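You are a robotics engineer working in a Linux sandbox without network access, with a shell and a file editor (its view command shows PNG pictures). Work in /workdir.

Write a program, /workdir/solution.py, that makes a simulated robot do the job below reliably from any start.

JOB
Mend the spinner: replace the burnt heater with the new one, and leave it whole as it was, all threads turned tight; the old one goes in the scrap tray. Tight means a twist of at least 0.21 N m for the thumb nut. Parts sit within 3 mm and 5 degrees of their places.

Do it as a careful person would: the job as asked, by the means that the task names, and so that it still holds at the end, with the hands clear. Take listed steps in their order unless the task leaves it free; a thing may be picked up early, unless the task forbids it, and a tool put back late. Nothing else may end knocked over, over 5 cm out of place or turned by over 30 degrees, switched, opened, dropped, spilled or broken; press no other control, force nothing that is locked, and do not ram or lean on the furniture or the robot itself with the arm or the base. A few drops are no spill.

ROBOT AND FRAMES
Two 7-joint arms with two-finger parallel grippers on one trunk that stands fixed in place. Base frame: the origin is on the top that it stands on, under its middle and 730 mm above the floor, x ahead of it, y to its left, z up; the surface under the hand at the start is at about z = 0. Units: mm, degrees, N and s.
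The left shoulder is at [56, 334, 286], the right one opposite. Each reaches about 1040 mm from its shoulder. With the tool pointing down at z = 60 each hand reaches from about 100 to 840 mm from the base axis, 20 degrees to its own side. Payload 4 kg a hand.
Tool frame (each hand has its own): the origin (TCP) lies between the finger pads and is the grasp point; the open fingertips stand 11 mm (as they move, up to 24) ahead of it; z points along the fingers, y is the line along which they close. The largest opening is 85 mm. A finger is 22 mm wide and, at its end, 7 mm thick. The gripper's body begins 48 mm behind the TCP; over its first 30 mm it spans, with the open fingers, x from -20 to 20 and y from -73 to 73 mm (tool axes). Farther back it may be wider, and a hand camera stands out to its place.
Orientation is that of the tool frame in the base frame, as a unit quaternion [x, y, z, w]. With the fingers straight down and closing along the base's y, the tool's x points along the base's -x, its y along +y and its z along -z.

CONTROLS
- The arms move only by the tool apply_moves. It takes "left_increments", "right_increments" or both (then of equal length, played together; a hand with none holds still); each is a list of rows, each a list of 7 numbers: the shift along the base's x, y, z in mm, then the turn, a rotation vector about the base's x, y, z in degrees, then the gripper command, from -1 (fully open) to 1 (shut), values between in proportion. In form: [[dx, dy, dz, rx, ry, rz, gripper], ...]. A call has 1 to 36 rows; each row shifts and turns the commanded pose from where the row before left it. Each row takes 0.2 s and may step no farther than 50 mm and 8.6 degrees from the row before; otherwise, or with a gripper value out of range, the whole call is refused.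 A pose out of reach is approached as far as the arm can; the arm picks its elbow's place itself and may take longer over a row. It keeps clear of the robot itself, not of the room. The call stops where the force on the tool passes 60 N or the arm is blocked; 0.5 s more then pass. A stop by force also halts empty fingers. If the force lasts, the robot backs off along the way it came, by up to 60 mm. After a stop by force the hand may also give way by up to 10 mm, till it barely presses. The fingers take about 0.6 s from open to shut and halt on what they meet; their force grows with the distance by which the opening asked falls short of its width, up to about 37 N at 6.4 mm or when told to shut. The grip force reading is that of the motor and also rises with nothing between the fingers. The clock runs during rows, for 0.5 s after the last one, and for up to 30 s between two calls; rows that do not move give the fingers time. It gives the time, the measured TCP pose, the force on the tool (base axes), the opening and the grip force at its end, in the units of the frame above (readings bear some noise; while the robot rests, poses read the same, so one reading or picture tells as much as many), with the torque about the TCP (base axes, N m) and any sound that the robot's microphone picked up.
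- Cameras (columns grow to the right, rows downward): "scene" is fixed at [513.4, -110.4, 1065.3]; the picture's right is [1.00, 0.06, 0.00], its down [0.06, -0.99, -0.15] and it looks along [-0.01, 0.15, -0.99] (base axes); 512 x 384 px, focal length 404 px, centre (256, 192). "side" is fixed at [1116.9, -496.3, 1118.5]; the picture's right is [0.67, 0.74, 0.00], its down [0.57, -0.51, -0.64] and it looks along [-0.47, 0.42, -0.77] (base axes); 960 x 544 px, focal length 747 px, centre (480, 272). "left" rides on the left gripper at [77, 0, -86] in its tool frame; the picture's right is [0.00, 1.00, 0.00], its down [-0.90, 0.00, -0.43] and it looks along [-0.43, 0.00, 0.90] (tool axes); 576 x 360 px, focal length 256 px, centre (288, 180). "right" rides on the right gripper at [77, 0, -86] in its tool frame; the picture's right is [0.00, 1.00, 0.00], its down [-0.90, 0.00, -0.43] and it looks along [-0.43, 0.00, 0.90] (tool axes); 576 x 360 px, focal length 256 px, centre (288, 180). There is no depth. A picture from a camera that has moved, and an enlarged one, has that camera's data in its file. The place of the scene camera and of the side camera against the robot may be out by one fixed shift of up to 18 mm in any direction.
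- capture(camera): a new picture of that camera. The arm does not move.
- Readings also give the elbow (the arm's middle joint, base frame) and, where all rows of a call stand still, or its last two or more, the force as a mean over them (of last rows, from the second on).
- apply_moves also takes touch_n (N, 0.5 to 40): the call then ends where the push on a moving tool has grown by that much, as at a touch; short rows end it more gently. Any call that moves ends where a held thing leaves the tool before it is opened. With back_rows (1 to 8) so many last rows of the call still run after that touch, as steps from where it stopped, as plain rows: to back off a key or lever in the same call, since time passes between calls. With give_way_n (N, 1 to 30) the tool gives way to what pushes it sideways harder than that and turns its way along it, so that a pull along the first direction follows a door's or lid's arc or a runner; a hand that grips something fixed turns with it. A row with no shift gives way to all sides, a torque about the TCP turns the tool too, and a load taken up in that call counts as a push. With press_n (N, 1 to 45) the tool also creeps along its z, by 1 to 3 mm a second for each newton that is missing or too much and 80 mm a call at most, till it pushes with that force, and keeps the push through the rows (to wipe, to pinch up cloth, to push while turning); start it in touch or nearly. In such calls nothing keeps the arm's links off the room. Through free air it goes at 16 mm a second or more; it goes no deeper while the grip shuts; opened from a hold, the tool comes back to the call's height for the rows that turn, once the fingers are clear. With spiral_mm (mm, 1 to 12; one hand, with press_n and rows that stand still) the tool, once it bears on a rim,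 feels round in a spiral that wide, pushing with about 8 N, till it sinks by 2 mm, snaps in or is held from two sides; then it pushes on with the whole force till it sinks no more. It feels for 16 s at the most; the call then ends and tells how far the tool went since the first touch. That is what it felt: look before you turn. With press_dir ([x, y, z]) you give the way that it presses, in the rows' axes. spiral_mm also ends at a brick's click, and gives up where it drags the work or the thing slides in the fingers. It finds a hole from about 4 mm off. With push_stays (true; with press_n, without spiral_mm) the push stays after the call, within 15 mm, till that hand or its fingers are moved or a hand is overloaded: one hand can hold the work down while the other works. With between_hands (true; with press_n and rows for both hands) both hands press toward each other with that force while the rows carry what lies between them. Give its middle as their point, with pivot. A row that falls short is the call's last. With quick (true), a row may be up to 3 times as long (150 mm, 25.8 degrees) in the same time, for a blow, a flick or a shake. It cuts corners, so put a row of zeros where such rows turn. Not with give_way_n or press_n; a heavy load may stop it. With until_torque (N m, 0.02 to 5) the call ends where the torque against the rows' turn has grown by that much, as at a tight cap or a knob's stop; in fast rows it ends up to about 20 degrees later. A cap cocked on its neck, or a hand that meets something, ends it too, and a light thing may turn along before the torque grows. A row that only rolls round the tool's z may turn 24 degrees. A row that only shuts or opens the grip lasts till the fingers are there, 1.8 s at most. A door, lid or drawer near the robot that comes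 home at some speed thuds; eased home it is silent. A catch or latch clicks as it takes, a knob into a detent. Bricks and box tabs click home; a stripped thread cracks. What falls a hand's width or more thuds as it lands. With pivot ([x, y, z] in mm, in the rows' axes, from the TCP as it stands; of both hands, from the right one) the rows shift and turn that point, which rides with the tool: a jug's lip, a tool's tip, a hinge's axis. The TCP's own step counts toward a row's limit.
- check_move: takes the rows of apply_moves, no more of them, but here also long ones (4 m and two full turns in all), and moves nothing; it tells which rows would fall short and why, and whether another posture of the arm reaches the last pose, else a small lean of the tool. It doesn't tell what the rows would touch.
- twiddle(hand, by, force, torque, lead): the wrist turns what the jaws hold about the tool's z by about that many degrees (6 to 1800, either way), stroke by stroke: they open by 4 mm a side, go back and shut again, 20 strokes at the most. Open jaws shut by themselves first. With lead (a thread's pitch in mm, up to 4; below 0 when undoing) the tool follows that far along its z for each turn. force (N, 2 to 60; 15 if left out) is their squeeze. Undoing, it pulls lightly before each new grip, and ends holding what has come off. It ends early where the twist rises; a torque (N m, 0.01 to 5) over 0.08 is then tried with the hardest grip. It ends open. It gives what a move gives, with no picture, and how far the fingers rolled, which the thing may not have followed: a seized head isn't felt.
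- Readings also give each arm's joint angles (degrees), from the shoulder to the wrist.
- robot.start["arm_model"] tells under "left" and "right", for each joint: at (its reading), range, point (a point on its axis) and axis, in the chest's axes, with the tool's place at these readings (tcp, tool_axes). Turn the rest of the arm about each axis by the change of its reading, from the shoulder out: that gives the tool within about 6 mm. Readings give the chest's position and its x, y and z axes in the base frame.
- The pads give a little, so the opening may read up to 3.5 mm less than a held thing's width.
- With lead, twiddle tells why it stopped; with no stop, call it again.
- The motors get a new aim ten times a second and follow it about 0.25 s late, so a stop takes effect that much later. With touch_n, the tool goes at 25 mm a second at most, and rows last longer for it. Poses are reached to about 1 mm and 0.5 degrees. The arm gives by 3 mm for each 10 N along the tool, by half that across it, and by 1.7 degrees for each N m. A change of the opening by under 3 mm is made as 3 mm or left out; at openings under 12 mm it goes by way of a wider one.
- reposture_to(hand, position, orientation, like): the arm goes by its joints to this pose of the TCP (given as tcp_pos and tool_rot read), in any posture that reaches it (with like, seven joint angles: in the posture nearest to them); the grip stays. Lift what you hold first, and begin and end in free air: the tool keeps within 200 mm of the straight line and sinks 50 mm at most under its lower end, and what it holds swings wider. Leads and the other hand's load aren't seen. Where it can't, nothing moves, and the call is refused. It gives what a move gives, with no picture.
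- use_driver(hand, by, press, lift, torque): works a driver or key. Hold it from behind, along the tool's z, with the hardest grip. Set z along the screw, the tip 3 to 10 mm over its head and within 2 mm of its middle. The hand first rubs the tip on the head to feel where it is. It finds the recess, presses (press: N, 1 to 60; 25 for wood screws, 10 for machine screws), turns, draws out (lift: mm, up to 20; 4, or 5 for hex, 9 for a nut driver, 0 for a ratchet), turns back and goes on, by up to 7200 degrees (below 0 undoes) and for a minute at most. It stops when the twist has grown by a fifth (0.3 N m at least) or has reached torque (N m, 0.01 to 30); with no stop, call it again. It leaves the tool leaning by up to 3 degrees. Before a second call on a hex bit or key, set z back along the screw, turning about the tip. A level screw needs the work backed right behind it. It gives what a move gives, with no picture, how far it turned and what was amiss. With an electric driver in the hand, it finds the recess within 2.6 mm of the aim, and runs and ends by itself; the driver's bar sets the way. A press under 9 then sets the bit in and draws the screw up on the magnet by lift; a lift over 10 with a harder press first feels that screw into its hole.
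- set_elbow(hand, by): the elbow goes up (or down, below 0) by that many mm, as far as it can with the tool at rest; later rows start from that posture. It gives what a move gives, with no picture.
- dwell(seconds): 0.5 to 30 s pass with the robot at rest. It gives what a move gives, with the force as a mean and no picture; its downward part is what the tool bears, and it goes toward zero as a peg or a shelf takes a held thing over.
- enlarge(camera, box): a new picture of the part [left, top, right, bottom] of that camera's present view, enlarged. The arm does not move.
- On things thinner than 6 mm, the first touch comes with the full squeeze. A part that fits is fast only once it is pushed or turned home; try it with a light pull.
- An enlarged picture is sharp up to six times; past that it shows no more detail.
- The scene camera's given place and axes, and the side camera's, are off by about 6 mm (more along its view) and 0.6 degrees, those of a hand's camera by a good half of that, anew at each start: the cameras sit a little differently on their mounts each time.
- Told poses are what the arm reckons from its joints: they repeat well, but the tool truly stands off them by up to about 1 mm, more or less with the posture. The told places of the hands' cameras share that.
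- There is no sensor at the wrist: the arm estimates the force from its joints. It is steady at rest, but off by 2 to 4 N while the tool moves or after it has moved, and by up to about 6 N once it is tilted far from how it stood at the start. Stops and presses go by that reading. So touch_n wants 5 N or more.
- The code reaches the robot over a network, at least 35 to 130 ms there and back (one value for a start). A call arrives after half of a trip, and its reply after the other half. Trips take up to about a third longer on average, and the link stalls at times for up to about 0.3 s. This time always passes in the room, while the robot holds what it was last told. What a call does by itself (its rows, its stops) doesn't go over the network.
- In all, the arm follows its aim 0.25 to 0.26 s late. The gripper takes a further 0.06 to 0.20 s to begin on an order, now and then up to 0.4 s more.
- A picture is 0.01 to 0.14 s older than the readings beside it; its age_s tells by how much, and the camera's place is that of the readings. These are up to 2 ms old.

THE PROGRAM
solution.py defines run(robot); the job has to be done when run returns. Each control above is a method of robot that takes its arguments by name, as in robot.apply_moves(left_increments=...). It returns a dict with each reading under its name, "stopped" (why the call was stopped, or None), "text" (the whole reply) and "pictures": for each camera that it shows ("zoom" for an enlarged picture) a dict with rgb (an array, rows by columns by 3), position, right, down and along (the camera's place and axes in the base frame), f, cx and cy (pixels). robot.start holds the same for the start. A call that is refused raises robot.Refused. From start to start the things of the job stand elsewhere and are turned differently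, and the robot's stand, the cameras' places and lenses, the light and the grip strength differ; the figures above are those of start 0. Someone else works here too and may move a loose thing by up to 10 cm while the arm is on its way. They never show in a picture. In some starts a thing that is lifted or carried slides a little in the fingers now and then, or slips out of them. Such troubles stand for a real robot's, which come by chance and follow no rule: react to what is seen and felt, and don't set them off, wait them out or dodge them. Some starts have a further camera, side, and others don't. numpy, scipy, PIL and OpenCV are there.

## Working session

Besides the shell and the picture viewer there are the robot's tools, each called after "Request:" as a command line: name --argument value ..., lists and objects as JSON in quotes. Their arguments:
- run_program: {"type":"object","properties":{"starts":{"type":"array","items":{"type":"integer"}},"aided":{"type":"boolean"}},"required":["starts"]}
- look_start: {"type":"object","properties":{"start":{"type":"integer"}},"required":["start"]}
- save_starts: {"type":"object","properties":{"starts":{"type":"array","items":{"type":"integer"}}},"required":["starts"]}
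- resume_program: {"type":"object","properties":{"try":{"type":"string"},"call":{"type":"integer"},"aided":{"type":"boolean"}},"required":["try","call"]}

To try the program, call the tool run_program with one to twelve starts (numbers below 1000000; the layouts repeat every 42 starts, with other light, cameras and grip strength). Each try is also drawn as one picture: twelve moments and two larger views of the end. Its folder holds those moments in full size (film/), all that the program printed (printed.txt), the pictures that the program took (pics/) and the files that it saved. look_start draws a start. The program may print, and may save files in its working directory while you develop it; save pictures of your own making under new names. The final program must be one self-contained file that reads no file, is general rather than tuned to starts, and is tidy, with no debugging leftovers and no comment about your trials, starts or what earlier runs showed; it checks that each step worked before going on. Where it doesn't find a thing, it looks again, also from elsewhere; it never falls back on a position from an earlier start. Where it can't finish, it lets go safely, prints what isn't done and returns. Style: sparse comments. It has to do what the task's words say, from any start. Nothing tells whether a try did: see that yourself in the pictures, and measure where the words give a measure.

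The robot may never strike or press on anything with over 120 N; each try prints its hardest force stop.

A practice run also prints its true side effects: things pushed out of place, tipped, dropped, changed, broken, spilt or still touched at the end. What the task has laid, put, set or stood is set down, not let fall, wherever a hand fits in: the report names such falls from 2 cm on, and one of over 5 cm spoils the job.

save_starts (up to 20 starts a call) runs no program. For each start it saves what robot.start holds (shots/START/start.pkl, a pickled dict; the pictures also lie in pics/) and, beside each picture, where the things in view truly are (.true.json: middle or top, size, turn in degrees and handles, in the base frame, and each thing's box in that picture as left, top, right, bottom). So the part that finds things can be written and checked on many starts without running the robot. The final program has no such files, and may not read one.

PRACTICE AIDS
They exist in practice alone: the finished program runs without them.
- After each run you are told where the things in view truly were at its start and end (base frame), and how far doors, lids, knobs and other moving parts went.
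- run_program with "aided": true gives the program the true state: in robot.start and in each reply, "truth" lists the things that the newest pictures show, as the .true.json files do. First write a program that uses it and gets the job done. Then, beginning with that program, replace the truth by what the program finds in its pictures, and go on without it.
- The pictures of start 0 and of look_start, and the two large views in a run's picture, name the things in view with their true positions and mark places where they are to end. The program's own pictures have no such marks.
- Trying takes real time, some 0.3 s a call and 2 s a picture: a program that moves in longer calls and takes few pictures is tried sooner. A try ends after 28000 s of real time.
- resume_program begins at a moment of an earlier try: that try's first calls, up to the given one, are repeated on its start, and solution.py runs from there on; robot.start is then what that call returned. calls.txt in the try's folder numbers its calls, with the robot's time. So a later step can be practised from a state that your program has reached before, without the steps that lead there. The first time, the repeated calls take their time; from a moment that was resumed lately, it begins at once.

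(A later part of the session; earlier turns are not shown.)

```bash
cd /workdir; sed -E 's/ J \[[^]]*\]//' runs/014_start2/log.txt | cut -c1-200 | sed -n 1,250p
```

```text
 > survey
  #1 t1 appl   -> [424.6, -176.8, 363.5] F [0.0, -0.2, -0.2] Mz 0.0 w 85.2 0.1 ["left joints allow a turn about the tool's z of: [10.0, -340.0]"]
  #2 t2 appl 2[ 0.   0.  56.4  0.   0.   0. ] g-1.00  -> [424.8, -177.4, 420.0] F [-0.2, 0.1, -1.9] Mz 0.01 w 85.2 0.0 ["right joints allow a turn about the tool's z of: [330.0, -60.0]"]
  #3 t6 appl   -> [424.4, -177.5, 419.9] F [-0.8, 0.4, -2.0] Mz 0.02 w 85.2 0.1 ["left joints allow a turn about the tool's z of: [20.0, -360.0]"]
  #4 t7 appl 1[0. 0. 0. 0. 0. 0.] g-1.00  -> [424.4, -177.5, 419.9] F [-0.8, 0.4, -1.6] Mz 0.02 w 85.2 0.2 ["right joints allow a turn about the tool's z of: [330.0, -60.0]"]
  > find_machine
   . match_rings [412.2 -32.5   0. ] 0.69
   . match_rings [409.2 -26.7   0. ] 0.83
   . match_rings [415.1 -18.    0. ] 0.85
   . match_rings [418.  -26.7   0. ] 0.85
   #5 t16 repo  {'hand': 'right', 'position': [417.97777777777776, -26.711111111111112, 400.0], 'orientation': [0.9388774976469707, 0.34425142615850185, 0.0, 0.0], 'like': [40.272213483751585, 30, 0, 
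   pic 1 {'camera': 'right'}
   . match_rings [415.1 -23.8   0. ] 0.91
  < find_machine (([415.1, -23.8,   0. ]), '', 'TRUE', ([414., -24.,  58.]))
  > calibrate_camera
   #8 t18 appl 1[ -3.2   3.2 -20.3  -0.1  -0.1   0.3] g-1.00  -> [414.6, -24.3, 379.4] F [-0.8, -0.5, 0.4] Mz 0.05 w 85.2 0.0 ["right joints allow a turn about the tool's z of: [190.0, -190.0]"]
   pic 2 {'camera': 'right'}
   . match_rings [415.1 -23.8   0. ] 0.91
   . fit_rings [415.3 -23.1  -0.7] tilt 0.0 seen 0.94
   #11 t22 appl 14[ 45.5  39.3 -49.8   0.1  -0.1 110. ] g-1.00  -> [460.0, 15.7, 330.2] F [-0.7, -0.2, 0.4] Mz 0.16 w 85.2 0.0 ["right joints allow a turn about the tool's z of: [300.0, -80.0]"]
   pic 3 {'camera': 'right'}
   . match_rings [412.2 -23.8   0. ] 0.77
   . fit_rings [411.4 -24.5  -0.8] tilt 0.0 seen 0.83
   #14 t30 appl 27[   0.1   -0.1  -50.1   -0.1    0.1 -220. ] g-1.00  -> [460.5, 16.2, 279.7] F [-0.7, 1.0, 0.8] Mz 0.08 w 85.2 0.0 ["right joints allow a turn about the tool's z of: [100.0, -320.0]"]
   pic 4 {'camera': 'right'}
   . match_rings [415.1 -26.7   0. ] 0.73
   . fit_rings [415.2 -27.6  -1.3] tilt 0.0 seen 0.79
   #17 t32 appl 4[ -45.4  -39.4 -109.9    0.     0.     0. ] g-1.00  -> [414.3, -24.1, 169.9] F [-0.1, 0.8, 0.7] Mz -0.01 w 85.2 0.1 ["right joints allow a turn about the tool's z of: [120.0, -340.0]"
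   pic 5 {'camera': 'right'}
   . match_rings [415.1 -26.7   0. ] 0.59
   . fit_rings [414.9 -27.5  -1.2] tilt 0.0 seen 0.74
   pic 6 {'camera': 'right', 'box': [186, 117, 392, 246]}
   . match_rings [415.1 -28.6   0. ] 0.75
   . fit_rings [414.6 -27.5  -1.6] tilt 0.0 seen 0.90
   #22 t41 appl 27[  0.2   0.1   0.    0.    0.  220. ] g-1.00  -> [414.7, -23.9, 169.7] F [-0.3, 0.1, -0.3] Mz 0.02 w 85.2 0.1 ["right joints allow a turn about the tool's z of: [340.0, -120.0]"]
   pic 7 {'camera': 'right'}
   . match_rings [412.2 -23.8   0. ] 0.59
   . fit_rings [411.6 -23.8  -1.2] tilt 0.0 seen 0.73
   pic 8 {'camera': 'right', 'box': [182, 118, 388, 246]}
   . match_rings [410.9 -23.2   0. ] 0.79
   . fit_rings [411.7 -23.5  -1.4] tilt 0.0 seen 0.89
   #27 t47 appl 14[   0.1    0.     0.1    0.     0.  -110. ] g-1.00  -> [415.5, -23.4, 170.2] F [0.2, 0.7, 0.1] Mz 0.07 w 85.2 0.1 ["right joints allow a turn about the tool's z of: [230.0, -230.0]"]
   pic 9 {'camera': 'right'}
   . match_rings [415.1 -23.8   0. ] 0.63
   . fit_rings [415.8 -23.4  -1. ] tilt 0.0 seen 0.71
   pic 10 {'camera': 'right', 'box': [185, 122, 390, 249]}
   . match_rings [416.4 -23.2   0. ] 0.77
   . fit_rings [416.  -23.8  -1.4] tilt 0.0 seen 0.91
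   . fit_rings [414.4 -24.2   0. ] tilt 0.0 seen 0.96
   . fit_rings [414.3 -24.2   0. ] tilt 0.0 seen 0.83
   . fit_rings [414.4 -24.2   0. ] tilt 0.0 seen 0.79
   . fit_rings [414.5 -24.2   0. ] tilt 0.0 seen 0.74
   . fit_rings [414.5 -24.1   0. ] tilt 0.0 seen 0.90
   . fit_rings [414.5 -24.1   0. ] tilt 0.0 seen 0.72
   . fit_rings [414.4 -24.1   0. ] tilt 0.0 seen 0.90
   . fit_rings [414.4 -24.2   0. ] tilt 0.0 seen 0.71
   . fit_rings [414.4 -24.3   0. ] tilt 0.0 seen 0.91
   . calibrate worst 0.12
  < calibrate_camera (([414.4, -24.2,   0. ]), ([-0.5,  3.1,  0.2, -0. , -0.1, -0.3]), 'TRUE', ([414., -24.,  58.]))
  pic 11 {'camera': 'scene'}
  pic 12 {'camera': 'side'}
  > search_tray ((-16, 12), (70, 255), (35, 255)) 
   . find_tray [ 470.4 -623.6    4. ] 0.34
   . find_tray [756.6  25.1   4. ] 0.82
   . find_tray [748.1  30.4   4. ] 0.70
   . find_tray [406.9  -4.5   4. ] 0.22
   . find_tray [433.2 -34.4   4. ] 0.23
   . find_tray [397.1 -38.8   4. ] 0.23
   . find_tray [758.8  15.8   4. ] 0.96
   . find_tray [766.8  23.6   4. ] 0.94
  < search_tray [758.8  15.8   4. ]
  > search_tray ((95, 155), (70, 255), (35, 255)) 
   . find_tray [160.8  99.7   4. ] 0.94
   . find_tray [695.  360.1   4. ] 0.09
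   . find_tray [159.3  90.5   4. ] 0.70
   . find_tray [147.7  51.4   4. ] 0.18
   . find_tray [450. -50.   0.] 0.00
   . find_tray [161.7  99.3   4. ] 0.84
   . find_tray [346.5 310.2   4. ] 0.03
   . find_tray [323.3 339.7   4. ] 0.13
  < search_tray [160.8  99.7   4. ]
 < survey None
 > unscrew
  > locate thumb nut
   #34 t51 appl 1[0. 0. 0. 0. 0. 0.] g-1.00  -> [415.5, -23.4, 169.9] F [0.1, 0.7, -0.2] Mz 0.07 w 85.2 0.1 ["right joints allow a turn about the tool's z of: [230.0, -230.0]"]
   > measure thumb nut [414.4 -24.2 122. ]
    #35 t52 appl 1[-0.8 -0.5  3.9  0.   0.   0. ] g-1.00  -> [414.8, -23.8, 173.8] F [0.0, 0.5, -1.2] Mz 0.02 w 85.2 0.0 ["right joints allow a turn about the tool's z of: [230.0, -230.0]"]
    pic 13 {'camera': 'right', 'box': [192, 126, 384, 246]}
    . match_rings [414.4 -24.2 122. ] 0.76
    . fit_rings [414.1 -24.3 121.2] tilt 0.8 seen 0.95
    . fit_rings [414.4 -24.1 122. ] tilt 0.0 seen 0.97
   < measure ((([414.4, -24.1, 122. ]), 'tilt 0.0'), 'TRUE', (([414. , -24. , 122.5]), 0, 'age', 0))
  < locate Rotation.from_matrix(([[1., 0., 0.],
                            [0., 1., 0.],
                            [0., 0., 1.]]))
  #38 t54 appl 1[0. 0. 0. 0. 0. 0.] g0.02  -> [414.9, -23.9, 173.8] F [0.0, 0.3, -1.1] Mz 0.02 w 42.0 0.1 ["right joints allow a turn about the tool's z of: [230.0, -230.0]"]
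  #39 t58 appl 18[  -0.1   -0.1  -10.9    0.     0.  -150. ] g0.02  -> [414.7, -24.5, 163.3] F [-0.3, -0.3, 0.5] Mz 0.11 w 42.0 0.0 ["right joints allow a turn about the tool's z of: [80.0, -360.0]"]
  #40 t60 appl 7[ -0.1   0.1 -32.1   0.    0.    0. ] g0.02 {'touch_n': 8} -> [414.0, -24.2, 130.4] F [-0.1, 0.5, 0.7] Mz 0.11 w 42.0 0.1 ["right joints allow a turn about the tool's z of: [80.0, -360
  #41 t62 appl 1[0. 0. 0. 0. 0. 0.] g1.00  -> [414.4, -24.1, 130.8] F [0.0, 0.7, 0.7] Mz 0.11 w 28.0 47.2 ["right joints allow a turn about the tool's z of: [80.0, -360.0]"]
  #42 t69 appl 36[  0.    0.    0.8   0.    0.  300. ] g1.00  -> [414.2, -24.2, 131.7] F [-0.7, 0.9, -0.3] Mz 0.07 w 26.8 46.8 ["right joints allow a turn about the tool's z of: [360.0, -80.0]"]
  #43 t70 appl 1[0. 0. 0. 0. 0. 0.] g0.02  -> [414.2, -24.2, 131.7] F [-0.3, 1.2, -0.5] Mz 0.05 w 41.2 0.1 ["right joints allow a turn about the tool's z of: [360.0, -80.0]"]
  #44 t78 appl 36[   0.2    0.     0.2    0.     0.  -300. ] g0.02  -> [414.0, -24.2, 131.6] F [0.2, 0.8, -1.3] Mz 0.03 w 41.2 0.1 ["right joints allow a turn about the tool's z of: [80.0, -360.0]"]
  #45 t80 appl 1[0. 0. 0. 0. 0. 0.] g1.00  -> [414.3, -24.1, 131.8] F [0.1, 1.2, -0.9] Mz 0.01 w 26.8 46.6 ["right joints allow a turn about the tool's z of: [80.0, -360.0]"]
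  #46 t87 appl 36[  0.    0.    0.8   0.    0.  300. ] g1.00  -> [414.6, -24.2, 132.7] F [-1.1, 0.9, 0.7] Mz -0.03 w 26.8 47.3 ["right joints allow a turn about the tool's z of: [360.0, -80.0]"]
  #47 t88 appl 1[0. 0. 0. 0. 0. 0.] g0.02  -> [414.6, -24.2, 132.7] F [-0.3, 0.4, 0.5] Mz -0.03 w 41.2 0.1 ["right joints allow a turn about the tool's z of: [360.0, -80.0]"]
  #48 t96 appl 36[   0.    0.    0.    0.    0. -300.] g0.02  -> [414.7, -24.2, 133.1] F [-0.2, 0.7, -0.2] Mz 0.01 w 41.2 0.1 ["right joints allow a turn about the tool's z of: [80.0, -360.0]"]
  #49 t97 appl 1[0. 0. 0. 0. 0. 0.] g1.00  -> [414.6, -24.1, 133.0] F [-1.0, 1.1, -0.2] Mz -0.02 w 27.2 46.5 ["right joints allow a turn about the tool's z of: [80.0, -360.0]"]
  #50 t105 appl 36[  0.    0.    0.8   0.    0.  300. ] g1.00  -> [414.4, -24.3, 133.7] F [-0.5, 2.2, -0.6] Mz -0.08 w 26.8 47.0 ["right joints allow a turn about the tool's z of: [360.0, -80.0]"]
  #51 t106 appl 1[0. 0. 0. 0. 0. 0.] g0.02  -> [414.5, -24.3, 133.6] F [0.0, 2.0, -1.1] Mz -0.07 w 41.2 0.0 ["right joints allow a turn about the tool's z of: [360.0, -80.0]"]
  #52 t114 appl 36[   0.     0.    -0.1    0.     0.  -300. ] g0.02  -> [414.3, -24.4, 133.4] F [-0.6, 1.2, 0.2] Mz 0.05 w 41.2 0.0 ["right joints allow a turn about the tool's z of: [80.0, -360.0]"]
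  #53 t115 appl 1[0. 0. 0. 0. 0. 0.] g1.00  -> [414.3, -24.3, 133.6] F [-0.7, 1.4, 0.2] Mz 0.04 w 26.8 46.8 ["right joints allow a turn about the tool's z of: [80.0, -360.0]"]
  #54 t123 appl 36[  0.    0.    0.8   0.    0.  300. ] g1.00  -> [414.7, -24.2, 134.6] F [-0.6, 1.4, -0.6] Mz -0.03 w 26.8 46.6 ["right joints allow a turn about the tool's z of: [360.0, -80.0]"]
  #55 t124 appl 1[0. 0. 0. 0. 0. 0.] g0.02  -> [414.7, -24.2, 134.6] F [-0.1, 1.5, -0.9] Mz -0.05 w 41.2 0.0 ["right joints allow a turn about the tool's z of: [360.0, -80.0]"]
  #56 t132 appl 36[  -0.1    0.1    0.     0.     0.  -300. ] g0.02  -> [414.5, -24.1, 134.1] F [0.2, 0.4, -0.2] Mz 0.04 w 41.2 0.2 ["right joints allow a turn about the tool's z of: [80.0, -360.0]"]
  #57 t133 appl 1[0. 0. 0. 0. 0. 0.] g1.00  -> [414.6, -24.2, 134.3] F [0.8, 1.2, -0.2] Mz 0.06 w 26.8 46.7 ["right joints allow a turn about the tool's z of: [80.0, -360.0]"]
  #58 t141 appl 36[  0.    0.    0.8   0.    0.  300. ] g1.00  -> [414.5, -24.3, 135.1] F [-1.0, 0.9, 0.2] Mz 0.01 w 26.8 46.8 ["right joints allow a turn about the tool's z of: [360.0, -80.0]"]
  #59 t142 appl 1[0. 0. 0. 0. 0. 0.] g0.02  -> [414.5, -24.3, 135.1] F [-0.6, 1.2, -0.3] Mz 0.02 w 41.2 0.1 ["right joints allow a turn about the tool's z of: [360.0, -80.0]"]
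  #60 t150 appl 36[   0.     0.     0.1    0.     0.  -300. ] g0.02  -> [414.3, -23.8, 135.5] F [1.6, 1.3, -0.4] Mz -0.03 w 41.2 0.0 ["right joints allow a turn about the tool's z of: [80.0, -360.0]"]
  #61 t151 appl 1[0. 0. 0. 0. 0. 0.] g1.00  -> [414.6, -24.0, 135.4] F [2.2, 0.8, -0.2] Mz -0.08 w 26.8 46.9 ["right joints allow a turn about the tool's z of: [80.0, -360.0]"]
  #62 t158 appl 36[  0.    0.    0.8   0.    0.  300. ] g1.00  -> [414.7, -24.3, 136.3] F [-0.8, 0.2, -0.8] Mz -0.03 w 26.8 46.9 ["right joints allow a turn about the tool's z of: [360.0, -80.0]"]
  #63 t160 appl 1[0. 0. 0. 0. 0. 0.] g0.02  -> [414.7, -24.3, 136.2] F [-0.6, 0.4, -0.9] Mz -0.03 w 41.2 0.2 ["right joints allow a turn about the tool's z of: [360.0, -80.0]"]
  #64 t167 appl 36[  -0.1   -0.1   -0.1    0.     0.  -300. ] g0.02  -> [414.4, -24.4, 135.8] F [0.1, 0.2, -1.6] Mz 0.05 w 41.2 0.1 ["right joints allow a turn about the tool's z of: [80.0, -360.0]"]
  #65 t169 appl 1[0. 0. 0. 0. 0. 0.] g1.00  -> [414.4, -24.4, 135.8] F [0.2, 0.4, -1.3] Mz 0.05 w 26.8 47.0 ["right joints allow a turn about the tool's z of: [80.0, -360.0]"]
  #66 t176 appl 36[  0.    0.    0.8   0.    0.  300. ] g1.00  -> [414.3, -24.3, 136.7] F [-0.7, 0.6, -1.5] Mz 0.02 w 26.8 46.5 ["right joints allow a turn about the tool's z of: [360.0, -80.0]"]
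  #67 t177 appl 1[0. 0. 0. 0. 0. 0.] g0.02  -> [414.3, -24.3, 136.6] F [-0.4, 0.4, -1.8] Mz 0.0 w 41.2 0.2 ["right joints allow a turn about the tool's z of: [360.0, -80.0]"]
  #68 t185 appl 36[   0.     0.1    0.1    0.     0.  -300. ] g0.02  -> [413.7, -23.9, 136.7] F [0.1, 1.4, 0.4] Mz 0.23 w 41.2 0.0 ["right joints allow a turn about the tool's z of: [80.0, -360.0]"]
  #69 t186 appl 1[0. 0. 0. 0. 0. 0.] g1.00  -> [414.5, -23.6, 136.4] F [-0.3, 1.5, 1.1] Mz 0.11 w 26.8 46.5 ["right joints allow a turn about the tool's z of: [80.0, -360.0]"]
  #70 t194 appl 36[  0.    0.    0.8   0.    0.  300. ] g1.00  -> [414.4, -24.1, 137.0] F [0.6, 1.1, 0.2] Mz 0.03 w 26.8 47.0 ["right joints allow a turn about the tool's z of: [360.0, -80.0]"]
  #71 t196 appl 6[ 0.  0. 12.  0.  0.  0.] g1.00 {'touch_n': 9} -> [414.4, -24.0, 149.6] F [0.4, 0.7, -1.7] Mz -0.02 w 26.8 46.7 ["right joints allow a turn about the tool's z of: [360.0, -80.0]"]
  > hold thumb nut
   #72 t197 appl 1[0. 0. 0. 0. 0. 0.] g1.00  -> [414.2, -24.1, 149.2] F [0.3, 0.8, -1.9] Mz -0.01 w 26.8 46.9 ["right joints allow a turn about the tool's z of: [360.0, -80.0]"]
  < hold (True, (([-0.2, -0. ,  9.2]), (0.0)))
 < unscrew None
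 > park thumb nut
  > set_down [416.   51.8  49. ] -91.2100953253186
   #73 t197 appl 1[ 0.   0.  10.5  0.   0.   0. ] g1.00  -> [414.1, -24.3, 159.8] F [0.5, 0.0, -2.9] Mz -0.02 w 26.8 46.8 ["right joints allow a turn about the tool's z of: [360.0, -80.0]"]
   #74 t200 appl 13[   1.8   76.1    0.1    0.     0.  -102. ] g1.00  -> [416.4, 52.2, 159.7] F [-0.6, 0.8, -1.2] Mz 0.02 w 26.8 46.7 ["right joints allow a turn about the tool's z of: [260.0, -180.0]
   #75 t202 appl 2[ -0.1   0.  -59.8   0.    0.    0. ] g1.00  -> [415.9, 51.9, 99.8] F [-0.1, 0.4, 0.0] Mz 0.14 w 26.8 46.7 ["right joints allow a turn about the tool's z of: [260.0, -180.0]"]
   > see_in_hand
    pic 14 {'camera': 'right', 'box': [179, 158, 398, 295]}
    . match_rings [415.9  52.2  90.9] 0.75
    . fit_rings [415.9  52.1  90.9] tilt 0.2 seen 1.00
    . fit_rings [415.9  52.3  91.1] tilt 0.2 seen 1.00
   < see_in_hand (True, ([ 0.4, -0.1,  9. ]), '0.0', 'TRUE', (([0. , 0.2, 8.7]), (0, 'age', 0)))
   #78 t204 appl 3[  0.1  -0.6 -13.1   0.    0.    0. ] g1.00 {'touch_n': 6} -> [415.7, 51.5, 86.5] F [0.0, 1.3, 0.2] Mz 0.07 w 26.8 46.7 ["right joints allow a turn about the tool's z of: [260.0, -18
   > lower [416.   51.8  66. ]
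    #79 t206 appl 4[  0.1  -0.1 -15.9   0.    0.    0. ] g1.00 {'touch_n': 6} -> [416.5, 51.9, 74.8] F [0.3, 0.9, 0.8] Mz 0.11 w 26.8 47.2 ["right joints allow a turn about the tool's z of: [260.0, -1
   < lower -0.19749935762479254
   > release
    #80 t207 appl 1[0.  0.  0.  0.  0.2 0. ] g-0.02  -> [416.5, 51.9, 74.7] F [0.4, 1.3, 0.3] Mz 0.11 w 43.2 0.1 ["right joints allow a turn about the tool's z of: [260.0, -180.0]"]
    #81 t208 appl 3[ 0.  0. 45.  0.  0.  0.] g-0.02  -> [416.3, 51.4, 119.9] F [0.0, -0.3, -1.7] Mz -0.05 w 43.2 0.1 ["right joints allow a turn about the tool's z of: [260.0, -180.0]"]
   < release None
  < set_down True
 < park True
 > park lid
  > pick lid
   > locate lid
    #82 t209 appl 1[0. 0. 0. 0. 0. 0.] g-1.00  -> [416.3, 51.6, 119.6] F [0.0, 0.0, -1.7] Mz -0.05 w 85.2 0.1 ["right joints allow a turn about the tool's z of: [260.0, -180.0]"]
    > measure lid [414.4 -24.2 105. ]
     #83 t210 appl 2[ 0.   0.  40.2  0.   0.   0. ] g-1.00  -> [415.7, 51.9, 160.0] F [1.3, 1.6, -1.6] Mz 0.03 w 85.2 0.1 ["right joints allow a turn about the tool's z of: [260.0, -180.0]"]
     #84 t212 appl 6[ -1.9 -76.    0.    0.    0.  -47.9] g-1.00  -> [413.8, -24.7, 160.3] F [0.1, 1.3, -0.4] Mz -0.03 w 85.2 0.1 ["right joints allow a turn about the tool's z of: [230.0, -230.0]"]
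     #85 t213 appl 1[ 0.2  0.1 -3.1  0.   0.   0. ] g-1.00  -> [414.0, -24.6, 157.2] F [-0.2, 1.5, 0.3] Mz 0.07 w 85.2 0.0 ["right joints allow a turn about the tool's z of: [230.0, -230.0]"]
     pic 15 {'camera': 'right', 'box': [153, 101, 424, 271]}
     . match_rings [414.4 -23.5 105. ] 0.65
     . fit_rings [414.2 -24.2 104.5] tilt 0.8 seen 0.77
     . fit_rings [414.3 -23.9 105. ] tilt 0.0 seen 0.69
    < measure ((([414.3, -23.9, 105. ]), 'tilt 0.0'), 'TRUE', (([414., -24., 105.]), 0, 'age', 0))
   < locate Rotation.from_matrix(([[1., 0., 0.],
                            [0., 1., 0.],
                            [0., 0., 1.]]))
   #88 t215 appl 1[0. 0. 0. 0. 0. 0.] g-0.22  -> [414.1, -24.6, 157.1] F [-0.3, 1.4, 0.2] Mz 0.08 w 52.4 0.1 ["right joints allow a turn about the tool's z of: [230.0, -230.0]"]
   #89 t216 appl 1[ 0.   0.4 -3.   0.   0.   0. ] g-0.22  -> [414.2, -24.3, 153.3] F [-0.6, 0.6, 0.2] Mz 0.12 w 52.4 0.1 ["right joints allow a turn about the tool's z of: [230.0, -230.0]"]
   #90 t218 appl 8[  0.    0.1 -39.9   0.    0.    0. ] g-0.22 {'touch_n': 8} -> [414.1, -23.9, 114.0] F [0.9, 0.2, 0.4] Mz 0.07 w 52.4 0.1 ["right joints allow a turn about the tool's z of: [230.0, -
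   > hold lid
    #91 t220 appl 1[0. 0. 0. 0. 0. 0.] g1.00  -> [413.8, -24.2, 113.8] F [0.1, 0.3, 0.8] Mz 0.09 w 34.0 46.2 ["right joints allow a turn about the tool's z of: [230.0, -230.0]"]
   < hold (True, (([0.6, 0. , 8.8]), (0.0)))
   #92 t223 appl 10[ 0.1  0.  45.   0.   0.   0. ] g1.00 {'touch_n': 14} -> [414.7, -24.2, 158.9] F [-0.2, 0.9, -1.0] Mz -0.12 w 34.0 46.4 ["right joints allow a turn about the tool's z of: [230.0, -2
  < pick None
  > set_down [437.  -90.5  49. ] -251.2100953253186
   #93 t226 appl 14[  22.3  -65.9    1.     0.     0.  -112. ] g1.00  -> [436.7, -89.9, 159.8] F [-0.3, 2.5, -1.0] Mz 0.02 w 34.0 46.3 ["right joints allow a turn about the tool's z of: [130.0, -340.0
   #94 t227 appl 2[  0.    0.  -51.1   0.    0.    0. ] g1.00  -> [436.5, -90.5, 108.5] F [0.3, 0.9, 0.4] Mz 0.02 w 34.0 46.5 ["right joints allow a turn about the tool's z of: [130.0, -340.0]"]
   > see_in_hand
    pic 16 {'camera': 'right', 'box': [126, 124, 451, 327]}
    . match_rings [436.7 -90.5 100.1] 0.73
    . fit_rings [436.7 -90.4 100.3] tilt 0.4 seen 0.83
    . fit_rings [436.7 -90.4 100.3] tilt 0.2 seen 0.83
   < see_in_hand (True, ([ 0.4, -0. ,  8.6]), '0.0', 'TRUE', (([0.6, 0.7, 9. ]), (0, 'age', 0)))
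   #97 t229 appl 3[  0.1   0.  -13.1   0.    0.    0. ] g1.00 {'touch_n': 6} -> [437.0, -90.3, 95.6] F [0.2, 0.9, 0.8] Mz 0.07 w 34.0 46.4 ["right joints allow a turn about the tool's z of: [130.0, -3
   > lower [437.  -90.5  75. ]
    #98 t231 appl 4[ -0.1   0.  -16.    0.    0.    0. ] g1.00 {'touch_n': 6} -> [436.4, -89.7, 83.5] F [-0.7, -0.3, 0.1] Mz 0.07 w 34.0 46.7 ["right joints allow a turn about the tool's z of: [130.0,
   < lower -0.14547380106667163
   > release
    #99 t232 appl 1[0. 0. 0. 0. 0. 0.] g-0.18  -> [436.5, -89.7, 83.4] F [-0.5, 0.0, -0.2] Mz 0.06 w 49.6 0.1 ["right joints allow a turn about the tool's z of: [130.0, -340.0]"]
    #100 t233 appl 3[ 0.  0. 45.  0.  0.  0.] g-0.18  -> [436.0, -89.9, 129.2] F [0.6, 0.0, -2.2] Mz 0.03 w 50.0 0.2 ["right joints allow a turn about the tool's z of: [130.0, -340.0]"]
   < release None
  < set_down True
 < park True
 > scrap_old
  > pick burnt heater 18
   > locate burnt heater
    #101 t234 appl 1[0. 0. 0. 0. 0. 0.] g-1.00  -> [436.9, -89.4, 128.8] F [0.1, 0.7, -1.0] Mz 0.02 w 85.2 0.1 ["right joints allow a turn about the tool's z of: [130.0, -340.0]"]
    > measure burnt heater [414.4 -24.2  84. ]
     #102 t235 appl 1[ 0.   0.  31.3  0.   0.   0. ] g-1.00  -> [436.6, -90.2, 159.6] F [1.1, 1.0, -0.2] Mz -0.02 w 85.2 0.2 ["right joints allow a turn about the tool's z of: [130.0, -340.0]"]
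     #103 t239 appl 14[-22.   65.7   0.1   0.    0.1 112. ] g-1.00  -> [414.6, -24.2, 159.3] F [0.3, 0.3, 0.2] Mz -0.01 w 85.2 0.0 ["right joints allow a turn about the tool's z of: [230.0, -230.0]"]
     #104 t240 appl 1[  0.    0.  -23.8   0.    0.    0. ] g-1.00  -> [414.8, -24.1, 136.1] F [-0.9, 1.0, 0.2] Mz 0.07 w 85.2 0.1 ["right joints allow a turn about the tool's z of: [230.0, -230.0]"]
     pic 17 {'camera': 'right', 'box': [155, 103, 421, 269]}
     . match_rings [414.4 -23.6  84. ] 0.62
     . fit_rings [414.5 -23.4  83.3] tilt 2.6 seen 0.57
     . fit_rings [414.4 -23.6  84. ] tilt 0.0 seen 0.55
    < measure ((([414.4, -23.6,  84. ]), 'tilt 0.0'), 'TRUE', (([414., -24.,  84.]), 0, 'age', 0))
   < locate Rotation.from_matrix(([[1., 0., 0.],
                            [0., 1., 0.],
                            [0., 0., 1.]]))
   #107 t242 appl 1[0. 0. 0. 0. 0. 0.] g-0.73  -> [414.8, -24.3, 136.4] F [-0.8, 1.0, -0.1] Mz 0.08 w 73.2 0.0 ["right joints allow a turn about the tool's z of: [230.0, -230.0]"]
   #108 t243 appl 1[ 0.  0. 24.  0.  0.  0.] g-0.73  -> [414.6, -24.3, 160.3] F [0.4, 0.4, -0.4] Mz -0.08 w 73.2 0.1 ["right joints allow a turn about the tool's z of: [230.0, -230.0]"]
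   #109 t244 appl 3[ -3.4  -2.2  -0.1  11.8 -13.6   0. ] g-0.73  -> [411.4, -26.3, 159.9] F [0.7, 1.5, -0.4] Mz -0.01 w 73.2 0.1 ["right joints allow a turn about the tool's z of: [240.0, -240.0]"]
   #110 t245 appl 1[ -0.1  -0.1 -36.7   0.    0.    0. ] g-0.73  -> [411.6, -26.3, 123.7] F [0.0, 1.4, -0.5] Mz -0.01 w 73.2 0.0 ["right joints allow a turn about the tool's z of: [240.0, -240.0]"]
   #111 t247 appl 9[ -0.1   0.  -40.1   0.    0.    0. ] g-0.73 {'touch_n': 8} -> [411.2, -26.3, 83.1] F [0.8, 2.3, 0.3] Mz 0.07 w 73.2 0.0 ["right joints allow a turn about the tool's z of: [240.0, -
   > hold burnt heater
    #112 t249 appl 1[0. 0. 0. 0. 0. 0.] g1.00  -> [411.2, -26.3, 83.3] F [0.7, 2.2, 0.3] Mz 0.05 w 56.0 46.6 ["right joints allow a turn about the tool's z of: [240.0, -240.0]"]
   < hold (True, (([4.2, 0. , 0.6]), (18.0)))
   #113 t251 appl 10[ 0.   0.  45.1  0.   0.   0. ] g1.00 {'touch_n': 14} -> [411.7, -26.3, 128.8] F [0.8, 1.9, -1.8] Mz 0.06 w 56.0 46.3 ["right joints allow a turn about the tool's z of: [240.0, -24
  < pick None
  > see_scrap
   #114 t252 appl 1[ 0.   0.  31.5  0.   0.   0. ] g1.00  -> [411.4, -26.8, 160.2] F [0.6, 1.5, -1.5] Mz -0.09 w 56.0 46.4 ["right joints allow a turn about the tool's z of: [240.0, -240.0]"]
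   #115 t254 appl 8[298.2  17.9  30.    0.    0.  -14.5] g1.00  -> [709.6, -9.0, 190.3] F [-0.7, 0.8, -0.6] Mz -0.01 w 56.0 46.5 ["right joints allow a turn about the tool's z of: [190.0, -200.0]"]
   pic 18 {'camera': 'right'}
   . find_tray [762.   25.7   4. ] 0.90
  < see_scrap (([762. ,  25.7,   4. ]), 'TRUE', ([762.,  26.,  11.]))
  > set_down [762.   25.7   4. ] -153.1311828120626
   #118 t257 appl 2[ 48.7  32.5 -30.1   0.    0.    0.6] g1.00  -> [758.3, 24.3, 159.4] F [-1.1, 0.9, -1.0] Mz 0.0 w 56.0 46.5 ["right joints allow a turn about the tool's z of: [180.0, -180.0]"]
   #119 t259 appl 3[   0.    -0.2 -105.5    0.     0.     0. ] g1.00  -> [758.8, 23.6, 55.3] F [0.0, 0.6, -1.3] Mz 0.11 w 56.0 47.1 ["right joints allow a turn about the tool's z of: [190.0, -190.0]"]
   > see_in_hand
    pic 19 {'camera': 'right', 'box': [117, 123, 460, 337]}
    . match_rings [762.7  25.9  55.9] 0.76
    . fit_rings [762.6  25.9  55.6] tilt 1.1 seen 0.73
    . fit_rings [762.6  25.8  56. ] tilt 0.1 seen 0.69
   < see_in_hand (True, ([ 4.1, -0.1,  0.5]), '18.0', 'TRUE', (([ 4.1, -0.6,  0.5]), (0, 'age', 0)))
   #122 t262 appl 3[  0.    0.1 -13.3   0.    0.    0. ] g1.00 {'touch_n': 6} -> [758.2, 24.0, 41.3] F [-0.1, 1.7, 0.0] Mz -0.08 w 56.0 46.9 ["right joints allow a turn about the tool's z of: [190.0, 
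   > lower [762.   25.7  30. ]
    #123 t264 appl 4[  0.1  -0.1 -16.1   0.    0.    0. ] g1.00 {'touch_n': 6} -> [759.2, 24.3, 29.4] F [-0.7, 1.2, 1.3] Mz -0.1 w 56.0 47.0 ["right joints allow a turn about the tool's z of: [190.0, 
   < lower 0.1595390792523439
   > release
    #124 t265 appl 1[ 0.   0.   0.  -0.1  0.   0. ] g-0.68  -> [758.4, 24.4, 29.1] F [0.3, 1.3, 0.9] Mz -0.1 w 71.6 0.1 ["right joints allow a turn about the tool's z of: [190.0, -190.0]"]
    #125 t266 appl 4[ 0.  0. 45.  0.  0.  0.] g-0.68  -> [757.7, 24.0, 74.1] F [0.6, 1.2, -1.5] Mz -0.04 w 71.6 0.1 ["right joints allow a turn about the tool's z of: [190.0, -190.0]"]
   < release None
  < set_down True
  > see_scrap
   #126 t268 appl 3[ 0.   0.  85.7  0.   0.   0. ] g-0.68  -> [758.7, 24.1, 159.9] F [-1.6, 1.7, -0.3] Mz -0.08 w 71.6 0.1 ["right joints allow a turn about the tool's z of: [180.0, -180.0]"]
   #127 t269 appl 2[-45.9 -23.4  30.   -3.5   7.   -0.2] g-0.68  -> [712.7, 0.4, 190.6] F [2.1, 2.1, -0.7] Mz -0.09 w 71.6 0.1 ["right joints allow a turn about the tool's z of: [180.0, -180.0]"]
```

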